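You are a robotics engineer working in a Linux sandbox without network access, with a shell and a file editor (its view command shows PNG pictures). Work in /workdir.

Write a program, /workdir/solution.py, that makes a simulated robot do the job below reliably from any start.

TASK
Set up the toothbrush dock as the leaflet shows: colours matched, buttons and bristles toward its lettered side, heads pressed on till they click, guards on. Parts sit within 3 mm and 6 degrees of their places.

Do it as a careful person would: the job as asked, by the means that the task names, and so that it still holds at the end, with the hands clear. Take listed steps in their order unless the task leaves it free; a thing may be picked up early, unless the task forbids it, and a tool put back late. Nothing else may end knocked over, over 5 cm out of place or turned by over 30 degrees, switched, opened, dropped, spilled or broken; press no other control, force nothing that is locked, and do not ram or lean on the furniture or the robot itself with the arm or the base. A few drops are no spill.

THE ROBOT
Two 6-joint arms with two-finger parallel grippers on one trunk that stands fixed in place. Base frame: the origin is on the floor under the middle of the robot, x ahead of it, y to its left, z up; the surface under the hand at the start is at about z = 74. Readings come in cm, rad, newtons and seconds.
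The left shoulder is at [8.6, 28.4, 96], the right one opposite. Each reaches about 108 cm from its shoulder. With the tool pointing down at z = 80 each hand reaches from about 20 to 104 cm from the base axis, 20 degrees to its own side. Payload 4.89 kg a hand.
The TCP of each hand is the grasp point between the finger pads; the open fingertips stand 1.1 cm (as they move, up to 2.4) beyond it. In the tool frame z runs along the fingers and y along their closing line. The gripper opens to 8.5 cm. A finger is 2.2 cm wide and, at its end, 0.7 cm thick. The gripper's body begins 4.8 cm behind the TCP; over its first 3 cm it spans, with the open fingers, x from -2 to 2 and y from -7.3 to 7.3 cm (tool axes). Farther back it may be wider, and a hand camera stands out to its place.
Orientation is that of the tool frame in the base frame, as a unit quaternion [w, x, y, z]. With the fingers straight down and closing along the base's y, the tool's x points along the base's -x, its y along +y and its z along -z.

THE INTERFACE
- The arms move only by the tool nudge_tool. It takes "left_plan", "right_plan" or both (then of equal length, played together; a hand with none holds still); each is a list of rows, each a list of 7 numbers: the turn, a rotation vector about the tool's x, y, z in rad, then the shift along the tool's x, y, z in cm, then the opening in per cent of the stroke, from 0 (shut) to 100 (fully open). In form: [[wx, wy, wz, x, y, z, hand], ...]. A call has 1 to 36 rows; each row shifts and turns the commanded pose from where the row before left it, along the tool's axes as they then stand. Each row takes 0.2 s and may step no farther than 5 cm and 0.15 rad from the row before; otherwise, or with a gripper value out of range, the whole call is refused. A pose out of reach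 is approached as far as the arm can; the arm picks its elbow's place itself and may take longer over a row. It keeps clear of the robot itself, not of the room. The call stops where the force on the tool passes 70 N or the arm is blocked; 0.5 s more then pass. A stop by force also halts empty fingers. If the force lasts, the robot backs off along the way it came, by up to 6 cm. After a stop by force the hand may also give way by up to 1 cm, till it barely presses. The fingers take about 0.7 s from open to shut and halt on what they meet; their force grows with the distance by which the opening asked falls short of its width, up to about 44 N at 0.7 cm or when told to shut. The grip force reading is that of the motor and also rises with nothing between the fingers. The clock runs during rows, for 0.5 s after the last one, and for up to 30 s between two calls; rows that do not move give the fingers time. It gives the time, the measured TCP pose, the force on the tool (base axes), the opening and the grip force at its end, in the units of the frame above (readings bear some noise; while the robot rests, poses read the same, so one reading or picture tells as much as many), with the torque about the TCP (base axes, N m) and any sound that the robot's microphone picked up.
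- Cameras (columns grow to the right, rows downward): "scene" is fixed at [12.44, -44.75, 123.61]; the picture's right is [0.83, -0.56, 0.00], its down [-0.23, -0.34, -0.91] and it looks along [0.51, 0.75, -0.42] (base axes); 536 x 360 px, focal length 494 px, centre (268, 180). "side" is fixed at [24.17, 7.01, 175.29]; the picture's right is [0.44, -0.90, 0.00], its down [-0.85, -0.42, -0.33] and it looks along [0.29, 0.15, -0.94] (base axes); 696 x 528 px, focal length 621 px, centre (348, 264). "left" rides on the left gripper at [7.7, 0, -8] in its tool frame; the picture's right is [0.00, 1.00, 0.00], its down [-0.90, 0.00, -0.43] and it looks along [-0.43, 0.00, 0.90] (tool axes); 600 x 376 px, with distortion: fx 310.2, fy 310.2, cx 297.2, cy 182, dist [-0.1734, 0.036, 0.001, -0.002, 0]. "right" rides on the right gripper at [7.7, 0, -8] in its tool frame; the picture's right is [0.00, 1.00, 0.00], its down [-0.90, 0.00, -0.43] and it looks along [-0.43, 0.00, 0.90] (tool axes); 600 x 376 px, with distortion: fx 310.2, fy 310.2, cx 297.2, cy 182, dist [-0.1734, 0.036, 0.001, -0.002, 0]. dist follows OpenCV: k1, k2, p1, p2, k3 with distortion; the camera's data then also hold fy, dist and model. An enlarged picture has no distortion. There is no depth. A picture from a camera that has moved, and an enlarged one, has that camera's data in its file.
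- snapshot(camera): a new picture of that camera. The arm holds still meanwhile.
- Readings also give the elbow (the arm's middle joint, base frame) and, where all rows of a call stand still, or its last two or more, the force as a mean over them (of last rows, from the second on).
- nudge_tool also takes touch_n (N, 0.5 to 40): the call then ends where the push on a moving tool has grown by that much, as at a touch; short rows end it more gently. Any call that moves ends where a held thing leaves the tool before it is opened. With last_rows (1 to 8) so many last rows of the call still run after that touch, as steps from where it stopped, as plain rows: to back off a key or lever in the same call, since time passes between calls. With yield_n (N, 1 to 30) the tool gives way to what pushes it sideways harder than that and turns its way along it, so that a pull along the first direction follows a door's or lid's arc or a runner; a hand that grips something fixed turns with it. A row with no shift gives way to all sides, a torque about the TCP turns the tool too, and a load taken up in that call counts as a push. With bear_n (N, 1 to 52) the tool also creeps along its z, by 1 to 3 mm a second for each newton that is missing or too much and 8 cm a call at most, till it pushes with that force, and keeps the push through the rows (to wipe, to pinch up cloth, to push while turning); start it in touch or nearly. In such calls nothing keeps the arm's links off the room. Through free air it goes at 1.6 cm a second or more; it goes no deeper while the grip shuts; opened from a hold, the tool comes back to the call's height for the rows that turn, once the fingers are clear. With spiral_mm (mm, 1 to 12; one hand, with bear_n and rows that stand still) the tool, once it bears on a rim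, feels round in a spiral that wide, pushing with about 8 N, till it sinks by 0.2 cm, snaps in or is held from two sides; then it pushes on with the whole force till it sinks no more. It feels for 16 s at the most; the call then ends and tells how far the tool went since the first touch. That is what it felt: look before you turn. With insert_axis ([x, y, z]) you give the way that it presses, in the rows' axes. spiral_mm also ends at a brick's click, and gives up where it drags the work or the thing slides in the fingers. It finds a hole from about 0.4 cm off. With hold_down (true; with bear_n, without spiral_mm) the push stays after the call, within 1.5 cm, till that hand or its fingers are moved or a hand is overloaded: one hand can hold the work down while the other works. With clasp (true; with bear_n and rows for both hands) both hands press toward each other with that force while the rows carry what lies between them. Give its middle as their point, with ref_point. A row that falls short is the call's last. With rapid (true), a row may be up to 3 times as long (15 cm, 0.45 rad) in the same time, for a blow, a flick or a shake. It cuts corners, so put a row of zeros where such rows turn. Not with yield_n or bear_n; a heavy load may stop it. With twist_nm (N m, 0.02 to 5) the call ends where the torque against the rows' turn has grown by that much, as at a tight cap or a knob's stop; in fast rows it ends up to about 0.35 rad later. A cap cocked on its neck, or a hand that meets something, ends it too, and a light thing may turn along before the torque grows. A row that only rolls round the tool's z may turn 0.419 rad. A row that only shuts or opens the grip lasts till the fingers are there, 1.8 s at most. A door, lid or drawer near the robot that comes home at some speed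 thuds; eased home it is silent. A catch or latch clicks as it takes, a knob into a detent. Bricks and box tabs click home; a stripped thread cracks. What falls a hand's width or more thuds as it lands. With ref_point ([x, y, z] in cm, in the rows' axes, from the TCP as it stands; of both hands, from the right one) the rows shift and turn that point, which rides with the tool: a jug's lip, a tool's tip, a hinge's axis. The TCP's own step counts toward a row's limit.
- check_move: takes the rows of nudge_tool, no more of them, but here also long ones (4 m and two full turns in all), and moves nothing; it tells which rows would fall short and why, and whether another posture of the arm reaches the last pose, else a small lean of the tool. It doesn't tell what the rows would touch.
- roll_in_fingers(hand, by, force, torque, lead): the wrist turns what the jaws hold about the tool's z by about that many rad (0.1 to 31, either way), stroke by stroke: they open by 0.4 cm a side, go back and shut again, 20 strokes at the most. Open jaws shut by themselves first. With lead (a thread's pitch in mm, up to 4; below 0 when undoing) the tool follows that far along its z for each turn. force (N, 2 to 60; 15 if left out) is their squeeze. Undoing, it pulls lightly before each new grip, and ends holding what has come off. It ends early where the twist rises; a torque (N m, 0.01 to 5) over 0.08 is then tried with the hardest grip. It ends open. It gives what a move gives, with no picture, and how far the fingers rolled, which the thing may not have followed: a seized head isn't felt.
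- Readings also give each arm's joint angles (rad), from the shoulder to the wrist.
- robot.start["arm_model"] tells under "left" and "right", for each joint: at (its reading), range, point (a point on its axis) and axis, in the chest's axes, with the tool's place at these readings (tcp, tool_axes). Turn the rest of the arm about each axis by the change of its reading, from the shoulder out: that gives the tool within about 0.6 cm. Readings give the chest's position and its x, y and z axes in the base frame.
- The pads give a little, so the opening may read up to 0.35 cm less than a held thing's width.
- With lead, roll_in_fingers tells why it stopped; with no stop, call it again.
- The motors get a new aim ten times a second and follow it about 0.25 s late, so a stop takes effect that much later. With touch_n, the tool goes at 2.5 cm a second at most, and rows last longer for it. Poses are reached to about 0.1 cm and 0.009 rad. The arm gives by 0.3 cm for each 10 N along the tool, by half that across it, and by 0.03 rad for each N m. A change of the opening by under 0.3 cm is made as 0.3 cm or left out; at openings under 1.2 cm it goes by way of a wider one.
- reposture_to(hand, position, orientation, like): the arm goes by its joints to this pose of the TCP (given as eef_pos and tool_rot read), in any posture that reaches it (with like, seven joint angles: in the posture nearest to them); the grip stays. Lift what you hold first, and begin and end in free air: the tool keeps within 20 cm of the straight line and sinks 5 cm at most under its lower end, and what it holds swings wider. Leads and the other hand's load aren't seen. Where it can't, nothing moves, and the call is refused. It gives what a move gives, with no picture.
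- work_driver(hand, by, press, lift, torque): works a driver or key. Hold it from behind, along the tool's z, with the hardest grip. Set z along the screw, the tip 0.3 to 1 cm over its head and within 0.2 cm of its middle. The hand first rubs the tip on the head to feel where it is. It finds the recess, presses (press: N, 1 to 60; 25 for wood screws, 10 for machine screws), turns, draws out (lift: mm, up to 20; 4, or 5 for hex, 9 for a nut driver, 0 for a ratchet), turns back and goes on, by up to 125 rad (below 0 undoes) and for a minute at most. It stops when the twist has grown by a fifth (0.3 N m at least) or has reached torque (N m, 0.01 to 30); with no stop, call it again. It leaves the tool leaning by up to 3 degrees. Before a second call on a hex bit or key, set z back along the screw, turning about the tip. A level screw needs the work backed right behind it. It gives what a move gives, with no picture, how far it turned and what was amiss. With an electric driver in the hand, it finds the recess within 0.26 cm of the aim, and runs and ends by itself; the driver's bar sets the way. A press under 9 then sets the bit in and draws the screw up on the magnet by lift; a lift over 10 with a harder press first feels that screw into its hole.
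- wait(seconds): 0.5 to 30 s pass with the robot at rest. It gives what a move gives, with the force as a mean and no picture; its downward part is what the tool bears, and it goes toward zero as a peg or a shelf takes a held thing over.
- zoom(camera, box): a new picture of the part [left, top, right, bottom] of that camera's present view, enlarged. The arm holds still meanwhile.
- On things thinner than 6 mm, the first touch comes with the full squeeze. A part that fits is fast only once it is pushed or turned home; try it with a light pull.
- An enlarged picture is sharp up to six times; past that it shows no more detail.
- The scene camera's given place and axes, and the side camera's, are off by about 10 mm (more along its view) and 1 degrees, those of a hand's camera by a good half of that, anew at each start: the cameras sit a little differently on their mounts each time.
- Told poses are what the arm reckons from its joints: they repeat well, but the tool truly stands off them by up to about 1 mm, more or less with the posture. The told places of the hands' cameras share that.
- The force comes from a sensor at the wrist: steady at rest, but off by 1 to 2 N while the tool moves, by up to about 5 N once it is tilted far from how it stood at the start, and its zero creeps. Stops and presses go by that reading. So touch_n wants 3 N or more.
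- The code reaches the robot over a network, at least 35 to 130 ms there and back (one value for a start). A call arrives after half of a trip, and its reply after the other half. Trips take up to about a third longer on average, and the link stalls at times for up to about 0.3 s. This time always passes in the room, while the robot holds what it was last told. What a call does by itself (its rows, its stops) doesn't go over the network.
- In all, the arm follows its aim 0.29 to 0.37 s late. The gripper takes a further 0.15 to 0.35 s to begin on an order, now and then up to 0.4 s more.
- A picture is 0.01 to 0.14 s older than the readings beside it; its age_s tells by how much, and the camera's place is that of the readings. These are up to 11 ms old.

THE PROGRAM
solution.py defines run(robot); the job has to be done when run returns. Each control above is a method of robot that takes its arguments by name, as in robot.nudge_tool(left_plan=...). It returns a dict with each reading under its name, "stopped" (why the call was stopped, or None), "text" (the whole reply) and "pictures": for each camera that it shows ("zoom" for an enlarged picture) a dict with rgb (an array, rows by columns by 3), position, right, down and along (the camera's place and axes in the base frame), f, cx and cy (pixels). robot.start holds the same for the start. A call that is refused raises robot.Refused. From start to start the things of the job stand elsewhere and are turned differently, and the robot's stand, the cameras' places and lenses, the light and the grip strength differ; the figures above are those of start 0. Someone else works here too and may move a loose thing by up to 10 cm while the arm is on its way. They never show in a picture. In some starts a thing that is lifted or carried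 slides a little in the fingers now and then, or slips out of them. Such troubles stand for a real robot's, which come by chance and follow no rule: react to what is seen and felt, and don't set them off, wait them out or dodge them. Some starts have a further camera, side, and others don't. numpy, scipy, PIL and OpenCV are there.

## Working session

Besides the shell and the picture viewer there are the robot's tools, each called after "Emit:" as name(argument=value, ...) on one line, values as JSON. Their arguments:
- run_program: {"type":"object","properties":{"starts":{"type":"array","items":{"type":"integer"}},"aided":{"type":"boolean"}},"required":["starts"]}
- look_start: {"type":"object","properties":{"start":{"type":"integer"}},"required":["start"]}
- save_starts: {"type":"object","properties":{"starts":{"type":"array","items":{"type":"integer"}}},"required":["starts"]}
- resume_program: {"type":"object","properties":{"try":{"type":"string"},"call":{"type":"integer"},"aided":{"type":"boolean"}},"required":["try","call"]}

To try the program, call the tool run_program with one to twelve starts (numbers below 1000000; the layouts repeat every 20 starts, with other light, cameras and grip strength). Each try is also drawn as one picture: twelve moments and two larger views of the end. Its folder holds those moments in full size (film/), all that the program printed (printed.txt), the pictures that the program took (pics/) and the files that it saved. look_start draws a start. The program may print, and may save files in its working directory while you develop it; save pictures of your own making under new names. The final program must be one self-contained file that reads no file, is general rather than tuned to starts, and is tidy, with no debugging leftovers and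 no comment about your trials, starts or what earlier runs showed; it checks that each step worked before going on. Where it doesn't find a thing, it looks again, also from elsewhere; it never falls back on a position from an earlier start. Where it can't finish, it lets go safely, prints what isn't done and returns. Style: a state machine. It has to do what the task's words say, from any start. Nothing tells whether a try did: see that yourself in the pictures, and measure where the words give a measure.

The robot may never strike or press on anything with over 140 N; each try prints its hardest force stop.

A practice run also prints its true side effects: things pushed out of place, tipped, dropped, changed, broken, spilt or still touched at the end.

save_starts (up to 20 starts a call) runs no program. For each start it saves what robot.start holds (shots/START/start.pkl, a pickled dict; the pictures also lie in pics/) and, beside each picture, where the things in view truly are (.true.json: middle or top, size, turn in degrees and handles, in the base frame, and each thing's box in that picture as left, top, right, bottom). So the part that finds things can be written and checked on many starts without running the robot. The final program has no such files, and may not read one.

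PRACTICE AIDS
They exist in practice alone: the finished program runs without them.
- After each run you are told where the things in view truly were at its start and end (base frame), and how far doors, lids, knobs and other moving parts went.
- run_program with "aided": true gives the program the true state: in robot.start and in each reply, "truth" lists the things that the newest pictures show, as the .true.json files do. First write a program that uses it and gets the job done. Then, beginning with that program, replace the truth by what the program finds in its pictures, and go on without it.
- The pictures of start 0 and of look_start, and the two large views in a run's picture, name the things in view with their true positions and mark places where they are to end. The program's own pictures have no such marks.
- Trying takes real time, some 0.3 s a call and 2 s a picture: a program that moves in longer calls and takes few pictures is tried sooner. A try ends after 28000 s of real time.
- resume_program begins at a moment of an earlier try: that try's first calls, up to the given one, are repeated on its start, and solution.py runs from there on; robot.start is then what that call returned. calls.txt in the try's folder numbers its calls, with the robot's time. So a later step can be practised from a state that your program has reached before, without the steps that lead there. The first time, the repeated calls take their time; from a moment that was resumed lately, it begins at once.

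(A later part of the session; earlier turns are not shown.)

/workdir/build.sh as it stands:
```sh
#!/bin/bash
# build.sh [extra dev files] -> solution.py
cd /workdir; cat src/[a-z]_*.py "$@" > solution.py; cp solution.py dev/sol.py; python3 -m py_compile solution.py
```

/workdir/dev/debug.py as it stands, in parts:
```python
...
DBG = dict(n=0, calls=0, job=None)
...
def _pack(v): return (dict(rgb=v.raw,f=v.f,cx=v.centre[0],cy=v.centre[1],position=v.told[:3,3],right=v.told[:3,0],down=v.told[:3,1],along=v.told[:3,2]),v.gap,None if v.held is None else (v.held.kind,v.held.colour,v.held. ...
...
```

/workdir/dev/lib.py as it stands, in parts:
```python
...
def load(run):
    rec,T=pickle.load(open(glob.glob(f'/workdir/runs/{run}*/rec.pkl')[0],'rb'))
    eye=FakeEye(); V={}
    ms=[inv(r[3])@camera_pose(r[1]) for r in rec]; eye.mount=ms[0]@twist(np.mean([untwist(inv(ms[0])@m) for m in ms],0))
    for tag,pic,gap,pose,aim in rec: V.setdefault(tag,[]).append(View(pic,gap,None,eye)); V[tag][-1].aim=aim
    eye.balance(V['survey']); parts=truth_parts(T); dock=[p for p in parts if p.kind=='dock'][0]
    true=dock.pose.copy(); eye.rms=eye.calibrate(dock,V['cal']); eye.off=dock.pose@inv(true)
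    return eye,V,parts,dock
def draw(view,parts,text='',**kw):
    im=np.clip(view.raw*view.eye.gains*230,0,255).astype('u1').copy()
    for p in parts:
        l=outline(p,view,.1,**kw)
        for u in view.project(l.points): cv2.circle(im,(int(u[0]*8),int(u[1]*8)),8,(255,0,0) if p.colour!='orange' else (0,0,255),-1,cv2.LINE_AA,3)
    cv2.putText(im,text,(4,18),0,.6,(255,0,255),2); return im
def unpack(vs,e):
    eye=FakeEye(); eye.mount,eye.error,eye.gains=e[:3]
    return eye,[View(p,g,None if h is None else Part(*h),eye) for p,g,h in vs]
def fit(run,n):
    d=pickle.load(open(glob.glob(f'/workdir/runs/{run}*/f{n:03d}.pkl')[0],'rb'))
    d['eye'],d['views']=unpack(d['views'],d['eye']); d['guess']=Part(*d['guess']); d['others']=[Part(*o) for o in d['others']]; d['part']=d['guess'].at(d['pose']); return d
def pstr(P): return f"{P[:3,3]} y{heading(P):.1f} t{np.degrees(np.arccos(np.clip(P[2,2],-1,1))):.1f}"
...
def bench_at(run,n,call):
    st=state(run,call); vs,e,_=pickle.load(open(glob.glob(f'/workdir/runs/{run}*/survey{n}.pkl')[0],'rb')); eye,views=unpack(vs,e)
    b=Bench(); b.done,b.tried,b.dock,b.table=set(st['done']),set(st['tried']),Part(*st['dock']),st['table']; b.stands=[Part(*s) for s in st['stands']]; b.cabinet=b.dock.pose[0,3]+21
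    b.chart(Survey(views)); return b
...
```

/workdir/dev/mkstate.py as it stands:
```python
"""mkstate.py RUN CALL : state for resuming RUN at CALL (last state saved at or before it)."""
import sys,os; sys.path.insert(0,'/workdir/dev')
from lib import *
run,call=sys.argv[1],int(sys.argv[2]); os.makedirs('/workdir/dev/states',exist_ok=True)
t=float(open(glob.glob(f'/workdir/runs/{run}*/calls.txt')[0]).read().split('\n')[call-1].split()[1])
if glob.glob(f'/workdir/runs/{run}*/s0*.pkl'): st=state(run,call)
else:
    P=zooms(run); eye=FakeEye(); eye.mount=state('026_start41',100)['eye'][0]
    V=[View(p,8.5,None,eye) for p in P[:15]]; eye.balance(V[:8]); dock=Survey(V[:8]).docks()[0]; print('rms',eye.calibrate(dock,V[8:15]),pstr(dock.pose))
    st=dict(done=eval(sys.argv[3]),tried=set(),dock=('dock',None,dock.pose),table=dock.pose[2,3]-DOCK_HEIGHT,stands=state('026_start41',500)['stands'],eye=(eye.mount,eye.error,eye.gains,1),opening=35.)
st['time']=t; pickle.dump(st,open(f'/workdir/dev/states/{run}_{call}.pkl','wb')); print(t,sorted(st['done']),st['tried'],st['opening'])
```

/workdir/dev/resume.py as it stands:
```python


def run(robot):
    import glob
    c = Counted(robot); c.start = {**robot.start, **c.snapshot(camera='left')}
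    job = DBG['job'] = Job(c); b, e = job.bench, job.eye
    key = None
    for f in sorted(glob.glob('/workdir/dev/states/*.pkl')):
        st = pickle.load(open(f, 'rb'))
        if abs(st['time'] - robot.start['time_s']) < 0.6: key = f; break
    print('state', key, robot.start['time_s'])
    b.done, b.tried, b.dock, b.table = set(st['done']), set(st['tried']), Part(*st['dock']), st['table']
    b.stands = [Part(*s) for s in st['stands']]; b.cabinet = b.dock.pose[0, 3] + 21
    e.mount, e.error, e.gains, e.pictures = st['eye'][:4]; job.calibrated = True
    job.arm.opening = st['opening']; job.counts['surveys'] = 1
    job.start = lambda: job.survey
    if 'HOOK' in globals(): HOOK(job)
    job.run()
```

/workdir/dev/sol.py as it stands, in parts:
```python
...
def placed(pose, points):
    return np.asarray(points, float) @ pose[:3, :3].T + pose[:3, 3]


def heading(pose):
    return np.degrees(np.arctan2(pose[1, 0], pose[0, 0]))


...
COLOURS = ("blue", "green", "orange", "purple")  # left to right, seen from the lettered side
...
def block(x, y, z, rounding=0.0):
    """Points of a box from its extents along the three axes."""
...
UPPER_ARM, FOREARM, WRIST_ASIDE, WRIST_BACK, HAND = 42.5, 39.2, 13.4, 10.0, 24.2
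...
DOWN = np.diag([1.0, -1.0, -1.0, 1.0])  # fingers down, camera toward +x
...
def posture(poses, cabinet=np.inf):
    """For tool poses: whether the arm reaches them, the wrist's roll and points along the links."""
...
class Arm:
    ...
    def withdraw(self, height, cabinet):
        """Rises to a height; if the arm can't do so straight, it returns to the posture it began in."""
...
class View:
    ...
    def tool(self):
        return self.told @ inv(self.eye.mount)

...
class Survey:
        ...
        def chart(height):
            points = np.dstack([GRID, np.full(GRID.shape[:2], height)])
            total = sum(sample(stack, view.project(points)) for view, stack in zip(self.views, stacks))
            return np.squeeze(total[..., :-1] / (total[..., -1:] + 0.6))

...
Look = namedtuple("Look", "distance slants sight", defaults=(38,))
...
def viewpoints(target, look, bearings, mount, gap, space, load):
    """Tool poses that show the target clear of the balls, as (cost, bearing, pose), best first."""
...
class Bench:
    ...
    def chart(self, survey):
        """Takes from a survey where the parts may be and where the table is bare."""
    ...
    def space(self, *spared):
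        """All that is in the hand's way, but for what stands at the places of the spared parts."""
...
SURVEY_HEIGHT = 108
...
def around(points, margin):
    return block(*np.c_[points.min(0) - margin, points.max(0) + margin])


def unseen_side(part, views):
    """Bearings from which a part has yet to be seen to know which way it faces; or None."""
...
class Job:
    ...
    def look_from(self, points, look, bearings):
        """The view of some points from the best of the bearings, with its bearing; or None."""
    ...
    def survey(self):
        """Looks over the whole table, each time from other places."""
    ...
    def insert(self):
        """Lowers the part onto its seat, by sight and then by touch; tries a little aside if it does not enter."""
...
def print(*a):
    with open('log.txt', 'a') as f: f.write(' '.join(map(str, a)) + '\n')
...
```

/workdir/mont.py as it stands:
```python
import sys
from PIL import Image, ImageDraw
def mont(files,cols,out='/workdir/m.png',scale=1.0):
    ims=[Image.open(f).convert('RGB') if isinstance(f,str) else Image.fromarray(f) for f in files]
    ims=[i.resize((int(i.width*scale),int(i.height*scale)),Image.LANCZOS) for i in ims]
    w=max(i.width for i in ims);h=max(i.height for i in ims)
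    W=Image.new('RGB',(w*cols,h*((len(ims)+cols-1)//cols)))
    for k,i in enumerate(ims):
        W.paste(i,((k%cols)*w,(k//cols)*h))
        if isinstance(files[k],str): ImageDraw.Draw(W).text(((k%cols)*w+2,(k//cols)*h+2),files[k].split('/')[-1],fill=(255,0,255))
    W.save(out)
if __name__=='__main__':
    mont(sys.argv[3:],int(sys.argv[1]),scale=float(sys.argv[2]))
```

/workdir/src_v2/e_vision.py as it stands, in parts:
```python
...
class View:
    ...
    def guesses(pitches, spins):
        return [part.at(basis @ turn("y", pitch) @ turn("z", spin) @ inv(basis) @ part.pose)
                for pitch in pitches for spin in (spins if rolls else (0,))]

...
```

```bash
cd /workdir; sed -i 's/e.mount, e.error, e.gains, e.pictures = st\[.eye.\]\[:4\]/e.error, e.gains = st["eye"][1:3]/' dev/resume.py; sed -n '212,284p' runs/026_start46/log.txt | cut -c1-170; python3 dev/mkstate.py 025_start101 540 "{(k,c) for k in STEPS[:3] for c in COLOURS}-{('head','green')}"; python3 dev/mkstate.py 026_start43 414;  python3 dev/mkstate.py 026_start46 363;  python3 dev/mkstate.py 026_start47 360; python3 dev/mkstate.py 026_start40 361
```

```text
[363 t839 cpu68] recover
[363 t839 cpu68] survey
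[380 t860 cpu68] find_dock
   #65 dock_at dock [54.52 18.63 77.59] y114.6 t0.0 d[-0.01 -0.    0.  ] e0.80 ev451 | T[-0.02 -0.03  0.01] y-245 t0
   HEAD 0 {'name': 'brush head', 'centre': [47.4, 12.7, 81.4], 'size': [1.5, 1.9, 7.6], 'yaw': -149.0, 'tilt': 0, 'foot_top_z': [77.6, 85.2]} in dock [-2.43  8.94  3.81]
   HEAD 1 {'name': 'brush head', 'centre': [46.5, 16.4, 94.5], 'size': [1.5, 1.9, 7.6], 'yaw': -158.0, 'tilt': 22, 'foot_top_z': [90.5, 98.5]} in dock [ 1.3   8.22 16.91]
   HEAD 2 {'name': 'brush head', 'centre': [38.9, 9.4, 74.7], 'size': [1.5, 1.9, 7.6], 'yaw': -2.0, 'tilt': 92, 'foot_top_z': [73.9, 75.5]} in dock [-1.9  18.05 -2.89]
[398 t900 cpu72] check
[398 t900 cpu72] take_stock
   #66 recognise head [42.72  9.07 74.85] y87.7 t91.5 d[ 0.37 -0.08 -0.08] e0.74 ev310 | T[-0.05 -0.02 -0.12] y-92 t92
   #67 recognise head [42.72  9.06 74.85] y87.6 t91.4 d[ 0.37 -0.08 -0.08] e0.76 ev465 | T[-0.05 -0.02 -0.11] y-92 t92
   #68 recognise head [33.43  0.62 74.7 ] y-82.0 t0.0 d[-1.51 -1.86  0.41] e-0.01 ev-96 BAD | T[ 5.47  9.01 -3.78] y-92 t92
   #69 recognise head [ 52.67 -26.4   74.14] y167.7 t88.5 d[ 0.57  2.3  -0.88] e0.19 ev-18 BAD | T[-14.    32.04   0.69] y-92 t92
   #70 recognise head [53.47 54.13 75.33] y11.5 t99.2 d[-2.49 -0.43  0.03] e0.30 ev80 BAD | T[ -9.79 -41.5    6.48] y-239 t0
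   #71 recognise head [96.94 35.66 78.59] y13.1 t92.7 d[-0.64 -5.66  3.29] e0.03 ev-181 BAD | T[-49.54 -19.2    3.22] y-239 t0
   #72 recognise head [59.86 33.13 77.63] y177.6 t94.8 d[-1.72  2.28  2.33] e0.28 ev83 BAD | T[-12.63 -24.17   4.18] y-239 t0
   #73 recognise head [55.38 55.76 74.88] y81.6 t0.0 d[-1.56  0.73  0.6 ] e0.06 ev-135 BAD | T[ -8.88 -39.58  15.83] y-248 t22
   #74 recognise head [41.69  7.06 76.08] y-101.5 t100.5 d[-3.1   0.95  0.27] e0.18 ev-57 BAD | T[ 0.35  0.58 -0.46] y-92 t92
   #75 recognise head [33.8   2.46 74.86] y-3.0 t91.5 d[-0.95 -0.14 -0.07] e0.73 ev314 | T[ 5.1  10.71 -0.12] y-92 t92
take_stock: the arm fell short
[440 t1096 cpu150] recover
[440 t1096 cpu150] survey
[458 t1121 cpu150] find_dock
   #76 dock_at dock [54.53 18.64 77.59] y114.6 t0.0 d[0.01 0.   0.  ] e0.93 ev533 | T[-0.03 -0.04  0.01] y-245 t0
[462 t1131 cpu154] check
[462 t1131 cpu154] take_stock
   #77 recognise head [42.7   9.09 74.88] y87.4 t91.3 d[-0.02  0.05  0.03] e0.74 ev311 | T[-0.03 -0.07 -0.15] y-92 t92
   #78 recognise head [42.72  9.07 74.85] y87.7 t91.6 d[-0.    0.01 -0.01] e0.74 ev446 | T[-0.05 -0.03 -0.1 ] y-92 t92
   #79 recognise head [62.14 30.67 74.9 ] y-177.6 t88.8 d[0.4  0.12 0.34] e0.41 ev112 BAD | T[-14.75 -21.75   6.17] y-239 t0
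   #80 recognise head [62.1  54.13 74.95] y173.5 t86.0 d[ 0.12 -0.2   0.56] e0.38 ev95 BAD | T[-14.61 -37.67   5.95] y-239 t0
   #81 recognise head [40.93  9.66 74.98] y150.1 t0.0 d[-1.26  1.54  0.69] e0.05 ev-50 BAD | T[-1.79 -0.39 -4.06] y-92 t92
   #82 recognise head [60.05 44.41 77.1 ] y8.8 t85.2 d[-1.76  2.56  2.43] e0.25 ev78 BAD | T[-12.59 -35.44   4.08] y-239 t0
   #83 recognise head [62.15 29.61 74.49] y27.8 t11.3 d[ 1.34 -1.38  0.12] e0.10 ev-60 BAD | T[-14.39 -16.42   3.21] y-239 t0
   #84 recognise head [83.1  33.5  74.67] y-82.2 t0.0 d[-1.6  -1.72  0.38] e-0.03 ev-123 BAD | T[-35.7  -20.58   2.94] y-239 t0
   #85 recognise head [36.09  9.68 74.3 ] y140.3 t12.6 d[-1.38  1.16 -0.13] e0.08 ev-50 BAD | T[ 3.83 -0.51 -3.25] y-92 t92
   #86 recognise head [60.15 37.72 76.83] y17.0 t80.9 d[-1.74  1.35  2.43] e0.25 ev68 BAD | T[-12.61 -28.73   4.08] y-239 t0
   #87 recognise head [81.17 31.97 73.97] y-90.8 t0.0 d[-1.52 -1.73 -0.32] e-0.08 ev-96 BAD | T[-33.77 -19.07   3.64] y-239 t0
   #88 recognise head [51.58 54.1  75.23] y-67.5 t96.1 d[-4.37 -0.35  0.08] e0.34 ev77 BAD | T[ -7.91 -41.58   6.43] y-239 t0
   #89 recognise head [56.66 31.57 73.72] y30.4 t0.0 d[ 0.45  1.7  -0.57] e-0.06 ev-76 BAD | T[ -9.5  -19.     3.89] y-239 t0
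   #90 recognise head [33.82  2.46 74.82] y-3.2 t91.2 d[-0.94 -0.14 -0.1 ] e0.74 ev304 | T[ 5.09 10.7  -0.09] y-92 t92
take_stock: the arm fell short
[522 t1394 cpu245] recover
[522 t1394 cpu245] survey
[540 t1417 cpu245] find_dock
   #91 dock_at dock [54.51 18.64 77.59] y114.6 t0.0 d[-0.02  0.    0.  ] e0.80 ev448 | T[-0.01 -0.04  0.01] y-245 t0
[544 t1427 cpu248] check
[544 t1427 cpu248] take_stock
   #92 recognise head [42.74  9.09 74.83] y87.7 t91.8 d[ 0.01  0.02 -0.02] e0.74 ev290 | T[-0.07 -0.05 -0.08] y-92 t92
   #93 recognise head [42.73  9.09 74.82] y87.7 t91.3 d[ 0.01  0.01 -0.01] e0.75 ev409 | T[-0.06 -0.04 -0.09] y-92 t92
   #94 recognise head [33.78 -4.73 74.21] y177.9 t0.0 d[-1.63 -1.23 -0.08] e0.03 ev-39 BAD | T[ 5.33 14.13 -3.29] y-92 t92
   #95 recognise head [35.71  9.78 73.85] y-178.3 t0.0 d[-1.19 -0.47 -0.44] e0.15 ev-89 BAD | T[ 3.39 -0.38 -2.93] y-92 t92
   #96 recognise head [40.23 10.44 74.25] y90.1 t11.7 d[-1.37  1.62 -0.18] e0.02 ev-82 BAD | T[-1.42 -1.97 -3.2 ] y-92 t92
   #97 recognise head [94.61 43.38 74.93] y-116.0 t9.6 d[-2.1  -1.56  0.55] e0.00 ev-108 BAD | T[-46.69 -29.99   2.78] y-239 t0
   #98 recognise head [62.09 44.16 75.11] y100.3 t99.8 d[ 0.32 -2.95 -0.23] e0.31 ev81 BAD | T[-14.81 -35.17   6.74] y-239 t0
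   #99 recognise head [60.09 44.04 77.  ] y5.0 t87.8 d[-1.6   2.22  2.01] e0.23 ev67 BAD | T[-12.75 -35.11   4.5 ] y-239 t0
   #100 recognise head [62.15 30.67 74.84] y179.1 t89.7 d[0.45 0.11 0.22] e0.40 ev109 BAD | T[-14.8  -21.74   6.29] y-239 t0
   #101 recognise head [95.04 36.29 75.81] y-39.6 t101.5 d[-2.32 -1.11 -0.05] e0.07 ev-90 BAD | T[-47.62 -27.25   6.56] y-239 t0
take_stock: there is no clear way
[586 t1600 cpu313] recover
[586 t1600 cpu313] survey
[603 t1633 cpu313] find_dock
   #102 dock_at dock [54.54 18.6  77.59] y114.6 t0.0 d[ 0.02 -0.04  0.  ] e0.83 ev455 | T[-0.04  0.    0.01] y-245 t0
[607 t1641 cpu317] check
[607 t1641 cpu317] take_stock
   #103 recognise head [42.72  9.09 74.85] y87.7 t91.4 d[-0.01  0.    0.02] e0.75 ev317 | T[-0.05 -0.04 -0.12] y-92 t92
   #104 recognise head [42.72  9.07 74.81] y87.6 t91.2 d[-0.01 -0.02 -0.  ] e0.75 ev457 | T[-0.05 -0.02 -0.09] y-92 t92
   #105 recognise head [36.11  3.27 74.84] y17.9 t0.0 d[1.41 1.31 0.55] e-0.01 ev-149 BAD | T[ 2.54  6.09 -3.92] y-92 t92
   #106 recognise head [ 54.65 -18.46  74.44] y-104.9 t82.0 d[ 2.02  2.27 -0.12] e0.06 ev-29 BAD | T[-15.45  31.57  -0.07] y-92 t92
take_stock: there is no clear way
[622 t1708 cpu347] recover
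[622 t1708 cpu347] give_up
[622 t1708 cpu347] let_down
[622 t1708 cpu347] finish
rms 0.009959887000541155 [54.047 23.926 77.558] y89.9 t0.0
1267.2 [('handle', 'blue'), ('handle', 'green'), ('handle', 'orange'), ('handle', 'purple'), ('head', 'blue'), ('head', 'orange'), ('head', 'purple'), ('ring', 'blue'), ('ring', 'green'), ('ring', 'orange'), ('ring', 'purple')] set() 35.0
934.7 [('handle', 'blue'), ('handle', 'green'), ('handle', 'orange'), ('handle', 'purple'), ('ring', 'blue'), ('ring', 'green'), ('ring', 'orange'), ('ring', 'purple')] set() 35.294117647058826
838.9 [('handle', 'blue'), ('handle', 'green'), ('handle', 'orange'), ('handle', 'purple'), ('ring', 'blue'), ('ring', 'green'), ('ring', 'orange'), ('ring', 'purple')] set() 35.294117647058826
860.6 [('handle', 'blue'), ('handle', 'green'), ('handle', 'orange'), ('handle', 'purple'), ('ring', 'blue'), ('ring', 'green'), ('ring', 'orange'), ('ring', 'purple')] set() 35.294117647058826
830.3 [('handle', 'blue'), ('handle', 'green'), ('handle', 'orange'), ('handle', 'purple'), ('ring', 'blue'), ('ring', 'green'), ('ring', 'orange'), ('ring', 'purple')] set() 35.294117647058826
```

```bash
cd /workdir; python3 - <<'E'
import sys; sys.path.insert(0,'/workdir/dev')
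from lib import *
b=bench_at('026_start46',2,400); d=fit('026_start46',75); part=d['part']; V=d['views']
for v in V: print('view',pstr(v.tool@DOWN))
bs=unseen_side(part,V); pts=around(d['guess'].points,3)
o=viewpoints((pts.min(0)+pts.max(0))/2,Look(28,(50,40),17),bs,d['eye'].mount,3,b.space(),None)
for c,be,p in o[:4]:
    r,roll,links=posture(p[None]); print(round(c,1),be,pstr(p@DOWN),'wrist',placed(p,(0,0,-HAND)),'links x',links[0,:,0].min(),roll)
E
python3 - <<'E'
import json,glob
L=[l.split() for l in open('/workdir/runs/025_start101/calls.txt')]
Z=sorted(glob.glob('/workdir/runs/025_start101/pics/*_zoom.json'),key=lambda f:int(f.split('/')[-1].split('_')[0]))
zc=[int(l[0]) for l in L if l[3]=='zoom']
import numpy as np
for c,f in zip(zc,Z):
    if 585<c<800:
        p=json.load(open(f)); print(c,np.round(p['position']).astype(int),np.round(p['along'],1),round(p['f']),end=' | ')
E
```

```text
view [31.171  1.836 93.018] y139.8 t13.1
view [35.61   3.406 92.949] y80.0 t12.9
0.7 -122.9884733942134 [ 28.923 -10.107  90.328] y-123.0 t33.0 wrist [ 21.747 -21.162 110.623] links x 16.69148900077375 [-2.195]
0.8 -107.9884733942134 [ 31.436 -11.31   90.328] y-108.0 t33.0 wrist [ 27.365 -23.846 110.623] links x 19.532928754854417 [-2.407]
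0.9 -92.9884733942134 [ 34.174 -11.822  90.328] y-93.0 t33.0 wrist [ 33.487 -24.985 110.623] links x 22.555900657346122 [-2.595]
0.9 -77.9884733942134 [ 36.952 -11.608  90.328] y-78.0 t33.0 wrist [ 39.695 -24.5   110.623] links x 25.504778992789245 [-2.765]
588 [35 -8 90] [ 0.7  0.  -0.7] 540 | 590 [44  7 90] [ 0.3 -0.6 -0.7] 497 | 592 [42  9 90] [ 0.6  0.2 -0.7] 503 | 594 [55 -2 90] [ 0.1  0.7 -0.7] 530 | 597 [54 35 99] [ 0.6  0.2 -0.8] 748 | 599 [56 49 99] [ 0.5 -0.4 -0.8] 629 | 602 [38 -6 99] [ 0.6  0.  -0.8] 1006 | 604 [45  6 99] [ 0.3 -0.5 -0.8] 586 | 608 [ 39  -5 116] [ 0.4 -0.  -0.9] 245 | 610 [ 39  15 116] [ 0.4 -0.  -0.9] 245 | 612 [ 39  35 116] [ 0.4 -0.  -0.9] 245 | 614 [ 39  55 116] [ 0.4 -0.  -0.9] 245 | 616 [ 55  55 116] [ 0.4 -0.  -0.9] 245 | 618 [ 55  35 116] [ 0.4 -0.  -0.9] 245 | 620 [ 55  15 116] [ 0.4 -0.  -0.9] 245 | 622 [ 55  -5 116] [ 0.4  0.  -0.9] 245 | 624 [ 42  34 110] [ 0.3 -0.3 -0.9] 509 | 626 [ 46  11 110] [ 0.2  0.4 -0.9] 651 | 628 [ 40  18 111] [ 0.5  0.2 -0.8] 623 | 630 [ 54   9 108] [ 0.1  0.5 -0.8] 527 | 632 [53 46 99] [ 0.6  0.2 -0.8] 746 | 634 [64 37 99] [ 0.1  0.6 -0.8] 614 | 636 [56 36 99] [ 0.5  0.4 -0.8] 624 | 638 [53 50 99] [ 0.6 -0.2 -0.8] 742 | 640 [41  4 99] [ 0.5 -0.4 -0.8] 603 | 642 [ 38 -10  99] [ 0.6  0.2 -0.8] 715 | 645 [51 41 90] [ 0.5 -0.4 -0.7] 486 | 647 [67 47 90] [-0.1 -0.7 -0.7] 523 | 649 [53 35 99] [ 0.6  0.2 -0.8] 746 | 651 [56 49 99] [ 0.5 -0.4 -0.8] 621 | 654 [44  6 90] [ 0.5  0.4 -0.7] 486 | 656 [60  0 90] [-0.1  0.7 -0.7] 528 | 659 [54 39 99] [ 0.6 -0.2 -0.8] 746 | 661 [64 48 99] [ 0.1 -0.6 -0.8] 613 | 664 [ 37 -13  90] [ 0.5 -0.4 -0.7] 488 | 666 [53 -7 90] [-0.1 -0.7 -0.7] 528 | 668 [39  8 90] [ 0.5 -0.4 -0.7] 487 | 670 [36 -9 90] [ 0.6  0.2 -0.7] 503 | 672 [45 10 99] [ 0.6  0.2 -0.8] 738 | 674 [56  1 99] [ 0.1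  0.6 -0.8] 614 | 677 [50 50 99] [ 0.6  0.2 -0.8] 592 | 679 [52 64 99] [ 0.5 -0.4 -0.8] 595 | 682 [ 40 -15  99] [ 0.5 -0.4 -0.8] 533 | 684 [ 37 -29  99] [ 0.6  0.2 -0.8] 576 | 687 [53 48 99] [ 0.6  0.2 -0.8] 601 | 689 [64 39 99] [ 0.1  0.6 -0.8] 614 | 692 [ 38  10 116] [ 0.3 -0.3 -0.9] 245 | 694 [ 38  30 116] [ 0.3 -0.3 -0.9] 245 | 696 [ 38  50 116] [ 0.3 -0.3 -0.9] 245 | 698 [ 38  70 116] [ 0.3 -0.3 -0.9] 245 | 700 [ 54  70 116] [ 0.3 -0.3 -0.9] 245 | 702 [ 54  50 116] [ 0.3 -0.3 -0.9] 245 | 704 [ 54  30 116] [ 0.3 -0.3 -0.9] 245 | 706 [ 54  10 116] [ 0.3 -0.3 -0.9] 245 | 708 [ 46  37 110] [ 0.2 -0.4 -0.9] 654 | 710 [ 46  11 110] [ 0.2  0.4 -0.9] 651 | 712 [ 48  39 105] [ 0.3 -0.6 -0.7] 498 | 715 [ 49  11 108] [ 0.3  0.5 -0.8] 500 | 718 [54 39 99] [ 0.1 -0.5 -0.8] 795 | 721 [44  7 90] [ 0.5  0.4 -0.7] 493 | 723 [41  4 99] [ 0.5 -0.4 -0.8] 573 | 725 [ 39 -10  99] [ 0.6  0.2 -0.8] 669 | 727 [72 -9 92] [ 0.7  0.  -0.7] 660 | 730 [56 60 99] [ 0.5 -0.4 -0.8] 600 | 732 [54 46 99] [ 0.6  0.2 -0.8] 720 | 734 [ 75 -10 100] [ 0.7 -0.  -0.7] 768 | 736 [ 74 -13 103] [ 0.7 -0.  -0.7] 1131 | 738 [ 50 -10  99] [ 0.1 -0.6 -0.8] 695 | 740 [ 38 -24  99] [ 0.6 -0.  -0.8] 684 | 743 [ 38 -18 116] [ 0.3  0.3 -0.9] 245 | 745 [ 38   2 116] [ 0.3  0.3 -0.9] 245 | 747 [ 38  22 116] [ 0.3  0.3 -0.9] 245 | 749 [ 38  42 116] [ 0.3  0.3 -0.9] 245 | 751 [ 54  42 116] [ 0.3  0.3 -0.9] 245 | 753 [ 54  22 116] [ 0.3  0.3 -0.9] 245 | 755 [ 54   2 116] [ 0.3  0.3 -0.9] 245 | 757 [ 54 -18 116] [ 0.3  0.3 -0.9] 245 | 759 [ 46  11 110] [ 0.2  0.4 -0.9] 651 | 761 [ 46  37 110] [ 0.2 -0.4 -0.9] 654 | 763 [ 50  11 108] [ 0.3  0.5 -0.8] 502 | 765 [ 64  11 108] [-0.3  0.5 -0.8] 502 | 767 [44  7 90] [ 0.5  0.4 -0.7] 492 | 769 [60  1 90] [-0.1  0.7 -0.7] 533 | 772 [53 46 99] [ 0.6  0.2 -0.8] 721 | 774 [64 37 99] [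 0.1  0.6 -0.8] 615 | 776 [ 58  31 101] [ 0.4  0.2 -0.9] 770 | 778 [56 43 99] [ 0.5 -0.4 -0.8] 628 | 781 [35 -8 90] [ 0.7 -0.  -0.7] 544 | 783 [43  7 90] [ 0.3 -0.6 -0.7] 499 | 786 [57  9 99] [ 0.1  0.5 -0.8] 799 | 789 [48 41 90] [ 0.5 -0.4 -0.7] 492 | 792 [56  1 90] [ 0.7  0.  -0.7] 549 | 794 [70 18 90] [ 0.1 -0.7 -0.7] 536 | 797 [42  9 90] [ 0.6  0.2 -0.7] 509 | 799 [55 -2 90] [ 0.1  0.7 -0.7] 530 | 
```

```bash
cd /workdir; cat > dev/lab2.py <<'E'


def HOOK(job):
    def start():
        b = job.bench; job.arm.withdraw(SURVEY_HEIGHT, b.cabinet); out = {}
        b.leaflet = np.zeros((0, 4)); job.survey(); b.chart(job.overview); b.guesses.clear()
        b.tried |= {('head', c) for c in COLOURS} - b.done
        pts = placed(b.dock.pose, block((-7, 7), (-15, 15), (-3.6, 7.6)))
        for name, look, off in (('a', Look(32, (35, 25, 45), 17), 0), ('b', Look(30, (45, 35, 55), 20), 30)):
            seen = [job.look_from(pts, look, heading(b.dock.pose) + off + a + np.r_[0, -20, 20]) for a in range(0, 360, 60)]
            out[name] = [_pack(s[0]) for s in seen if s]
        e = job.eye
        pickle.dump(dict(views=out, eye=(e.mount, e.error, e.gains), dock=b.dock.pose, done=b.done, truth=[t for t in DBG['truth'] if 'head' in t['name']]), open('round.pkl', 'wb'))
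        return None
    job.start = start
E
./build.sh dev/debug.py dev/resume.py dev/lab2.py
```

```text
(no output)
```

Emit:
resume_program(try="025_start101", call=540, aided=true)

```text
start 101: the program ran to its end; ended at 1372 s after 46 calls; force stops 0; side effects: none; picture: runs/027_start101/film.png
truly, at the start (base frame, cm): toothbrush dock middle [54.1, 24.0, 75.8], turned -180.0 degrees; blue toothbrush handle middle [62.8, 39.7, 82.7], turned -90.0 degrees; blue marker ring middle [52.4, 44.4, 75.0], turned -69.0 degrees; bristle guard middle [54.6, -24.9, 75.7], turned 50.0 degrees; green toothbrush handle middle [62.8, 50.9, 82.7], turned -90.0 degrees; green marker ring middle [58.6, 39.8, 75.0], turned -85.0 degrees; bristle guard middle [53.0, -6.1, 75.7], turned -127.0 degrees; orange toothbrush handle middle [62.8, 34.1, 82.7], turned -90.0 degrees; orange marker ring middle [57.2, 60.9, 74.4], turned -65.0 degrees; bristle guard middle [50.1, -21.4, 75.7], turned 165.0 degrees; purple toothbrush handle middle [62.8, 45.3, 82.7], turned -90.0 degrees; purple marker ring middle [50.4, 38.3, 75.0], turned 175.0 degrees; bristle guard middle [51.1, -10.0, 75.7], turned 162.0 degrees; brush head middle [64.2, -7.2, 78.4], turned -96.0 degrees; brush head middle [63.6, -12.5, 78.4], turned -96.0 degrees; brush head middle [63.1, -17.9, 78.4], turned -96.0 degrees
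truly, at the end (base frame, cm): toothbrush dock middle [54.1, 24.0, 75.8], turned -180.0 degrees; blue toothbrush handle middle [63.1, 24.1, 83.3], turned 179.0 degrees; blue marker ring middle [63.1, 24.1, 89.1], turned -70.0 degrees; bristle guard middle [54.6, -24.9, 75.7], turned 50.0 degrees; green toothbrush handle middle [57.1, 24.0, 83.3], turned 180.0 degrees; green marker ring middle [57.1, 24.0, 89.1], turned -85.0 degrees; bristle guard middle [53.0, -6.1, 75.7], turned -127.0 degrees; orange toothbrush handle middle [51.0, 24.0, 83.3], turned 179.0 degrees; orange marker ring middle [51.1, 24.0, 89.1], turned -80.0 degrees; bristle guard middle [50.1, -21.4, 75.7], turned 165.0 degrees; purple toothbrush handle middle [45.0, 23.9, 83.3], turned 180.0 degrees; purple marker ring middle [45.1, 23.9, 89.1], turned 175.0 degrees; bristle guard middle [51.1, -10.0, 75.7], turned 162.0 degrees; brush head middle [45.0, 24.1, 93.3], turned 180.0 degrees; brush head middle [51.0, 24.2, 93.3], turned -180.0 degrees; brush head middle [57.2, 19.0, 77.1], turned -164.0 degrees
```

Emit:
resume_program(try="026_start43", call=414, aided=true)

```text
start 43: the program ran to its end; ended at 1036 s after 45 calls; force stops 0; side effects: none; picture: runs/028_start43/film.png
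truly, at the start (base frame, cm): toothbrush dock middle [62.3, 19.3, 75.8], turned 33.0 degrees; blue toothbrush handle middle [62.2, 44.7, 82.7], turned -87.0 degrees; blue marker ring middle [50.4, 50.1, 75.0], turned -9.0 degrees; bristle guard middle [56.9, -5.1, 75.7], turned 117.0 degrees; green toothbrush handle middle [61.5, 55.9, 82.7], turned -87.0 degrees; green marker ring middle [62.4, 33.9, 74.4], turned 134.0 degrees; bristle guard middle [50.8, 0.6, 75.7], turned 119.0 degrees; orange toothbrush handle middle [62.5, 39.2, 82.7], turned -87.0 degrees; orange marker ring middle [54.9, 52.3, 75.0], turned -46.0 degrees; bristle guard middle [53.1, -11.3, 75.7], turned -84.0 degrees; purple toothbrush handle middle [61.9, 50.3, 82.7], turned -87.0 degrees; purple marker ring middle [50.6, 41.4, 75.0], turned -163.0 degrees; bristle guard middle [53.0, -6.1, 75.7], turned 142.0 degrees; brush head middle [62.1, -1.4, 78.4], turned -90.0 degrees; brush head middle [62.1, -6.8, 78.4], turned -90.0 degrees; brush head middle [62.1, -12.2, 78.4], turned -90.0 degrees
truly, at the end (base frame, cm): toothbrush dock middle [62.3, 19.3, 75.8], turned 33.0 degrees; blue toothbrush handle middle [54.7, 14.4, 83.3], turned 31.0 degrees; blue marker ring middle [54.7, 14.4, 89.1], turned -36.0 degrees; bristle guard middle [56.9, -5.1, 75.7], turned 117.0 degrees; green toothbrush handle middle [59.8, 17.6, 83.3], turned 33.0 degrees; green marker ring middle [59.8, 17.6, 89.1], turned -148.0 degrees; bristle guard middle [50.8, 0.6, 75.7], turned 119.0 degrees; orange toothbrush handle middle [64.8, 20.9, 83.3], turned 31.0 degrees; orange marker ring middle [64.9, 20.9, 89.1], turned -58.0 degrees; bristle guard middle [53.1, -11.3, 75.7], turned -84.0 degrees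; purple toothbrush handle middle [69.9, 24.1, 83.3], turned 33.0 degrees; purple marker ring middle [69.9, 24.2, 89.1], turned -176.0 degrees; bristle guard middle [53.0, -6.1, 75.7], turned 142.0 degrees; brush head middle [69.9, 23.9, 94.8], turned 37.0 degrees; brush head middle [62.0, 35.6, 75.4], turned 36.0 degrees; brush head middle [69.5, 21.7, 81.4], turned 25.0 degrees
```

Emit:
resume_program(try="026_start46", call=363, aided=true)

```text
start 46: the program ran to its end; ended at 938 s after 46 calls; force stops 0; side effects: none; picture: runs/029_start46/film.png
truly, at the start (base frame, cm): toothbrush dock middle [54.5, 18.6, 75.8], turned -155.0 degrees; blue toothbrush handle middle [57.8, 39.7, 82.7], turned -90.0 degrees; blue marker ring middle [53.1, 31.6, 75.0], turned -14.0 degrees; bristle guard middle [45.4, -17.9, 75.7], turned 76.0 degrees; green toothbrush handle middle [57.8, 50.9, 82.7], turned -90.0 degrees; green marker ring middle [53.3, 41.8, 75.0], turned 106.0 degrees; bristle guard middle [60.5, -14.3, 75.7], turned -166.0 degrees; orange toothbrush handle middle [57.8, 34.1, 82.7], turned -90.0 degrees; orange marker ring middle [50.9, 67.1, 74.4], turned 25.0 degrees; bristle guard middle [51.5, -8.0, 75.7], turned -126.0 degrees; purple toothbrush handle middle [57.8, 45.3, 82.7], turned -90.0 degrees; purple marker ring middle [44.5, 38.9, 75.0], turned -34.0 degrees; bristle guard middle [51.5, -19.3, 75.7], turned -91.0 degrees; brush head middle [57.1, -6.4, 78.4], turned -90.0 degrees; brush head middle [57.1, -11.8, 78.4], turned -90.0 degrees; brush head middle [57.1, -17.2, 78.4], turned -90.0 degrees
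truly, at the end (base frame, cm): toothbrush dock middle [54.5, 18.6, 75.8], turned -155.0 degrees; blue toothbrush handle middle [62.7, 22.4, 83.3], turned -154.0 degrees; blue marker ring middle [62.7, 22.3, 89.1], turned 55.0 degrees; bristle guard middle [45.4, -17.9, 75.7], turned 76.0 degrees; green toothbrush handle middle [57.2, 19.9, 83.3], turned -155.0 degrees; green marker ring middle [57.2, 19.9, 89.1], turned 101.0 degrees; bristle guard middle [60.5, -14.3, 75.7], turned -166.0 degrees; orange toothbrush handle middle [51.8, 17.4, 83.3], turned -157.0 degrees; orange marker ring middle [51.8, 17.4, 89.1], turned -70.0 degrees; bristle guard middle [51.5, -8.0, 75.7], turned -126.0 degrees; purple toothbrush handle middle [46.2, 14.9, 83.3], turned -155.0 degrees; purple marker ring middle [46.3, 14.9, 89.1], turned -55.0 degrees; bristle guard middle [51.5, -19.3, 75.7], turned -91.0 degrees; brush head middle [47.4, 12.7, 81.4], turned -149.0 degrees; brush head middle [46.5, 16.4, 94.5], turned -158.0 degrees; brush head middle [38.9, 9.4, 74.7], turned -2.0 degrees
```

Emit:
resume_program(try="026_start47", call=360, aided=true)

```text
start 47: the program ran to its end; ended at 963 s after 45 calls; force stops 0; side effects: brush head on the floor; picture: runs/030_start47/film.png
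truly, at the start (base frame, cm): toothbrush dock middle [71.3, 14.8, 75.8], turned 174.0 degrees; blue toothbrush handle middle [77.8, 44.7, 82.7], turned -90.0 degrees; blue marker ring middle [69.4, 43.9, 75.0], turned -23.0 degrees; bristle guard middle [75.7, 1.2, 75.7], turned -64.0 degrees; green toothbrush handle middle [77.8, 55.9, 82.7], turned -90.0 degrees; green marker ring middle [59.2, 38.2, 74.4], turned 83.0 degrees; bristle guard middle [72.5, -14.9, 75.7], turned 149.0 degrees; orange toothbrush handle middle [77.8, 39.1, 82.7], turned -90.0 degrees; orange marker ring middle [65.9, 62.5, 74.4], turned -164.0 degrees; bristle guard middle [66.7, -14.3, 75.7], turned 1.0 degrees; purple toothbrush handle middle [77.8, 50.3, 82.7], turned -90.0 degrees; purple marker ring middle [64.4, 47.3, 75.0], turned -75.0 degrees; bristle guard middle [61.3, -23.7, 75.1], turned 176.0 degrees; brush head middle [79.3, -1.6, 78.4], turned -96.0 degrees; brush head middle [78.8, -6.9, 78.4], turned -96.0 degrees; brush head middle [78.3, -12.3, 78.4], turned -96.0 degrees
truly, at the end (base frame, cm): toothbrush dock middle [71.3, 14.8, 75.8], turned 174.0 degrees; blue toothbrush handle middle [80.3, 13.9, 83.3], turned 174.0 degrees; blue marker ring middle [80.4, 13.9, 89.1], turned -29.0 degrees; bristle guard middle [75.7, 1.2, 75.7], turned -64.0 degrees; green toothbrush handle middle [74.3, 14.5, 83.3], turned 174.0 degrees; green marker ring middle [74.4, 14.4, 89.1], turned 77.0 degrees; bristle guard middle [72.5, -14.9, 75.7], turned 149.0 degrees; orange toothbrush handle middle [68.4, 15.1, 83.3], turned 174.0 degrees; orange marker ring middle [68.5, 15.1, 89.1], turned 145.0 degrees; bristle guard middle [66.7, -14.3, 75.7], turned 1.0 degrees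; purple toothbrush handle middle [62.3, 15.7, 83.3], turned 175.0 degrees; purple marker ring middle [62.3, 15.7, 89.1], turned -80.0 degrees; bristle guard middle [61.3, -23.7, 75.1], turned 176.0 degrees; brush head middle [66.9, 10.9, 81.4], turned -158.0 degrees; brush head middle [42.5, 70.1, 0.7], turned -164.0 degrees; brush head middle [62.2, 10.0, 74.8], turned -98.0 degrees
```

```bash
cd /workdir; ls runs/*/round.pkl; python3 - <<'E'
import sys; sys.path.insert(0,'dev')
from lib import *
rows=[]
for f in sorted(glob.glob('runs/*/round.pkl')):
    d=pickle.load(open(f,'rb')); eye,V=unpack(d['views']['b'],d['eye']); print(len(d['views']['a']),len(V),[round(v.f) for v in V])
    ims=[cv2.resize(draw(v,[])[:376],(300,188),interpolation=cv2.INTER_AREA) for v in V]; rows.append(np.hstack((ims+[0*ims[0]]*6)[:6]))
cv2.imwrite('m.png',np.vstack(rows)[:,:,::-1])
E
```

```text
runs/027_start101/round.pkl
runs/028_start43/round.pkl
runs/029_start46/round.pkl
runs/030_start47/round.pkl
6 6 [374, 348, 374, 428, 344, 430]
6 6 [394, 324, 394, 350, 328, 351]
6 6 [362, 334, 358, 407, 334, 409]
6 6 [352, 326, 356, 400, 313, 395]
```

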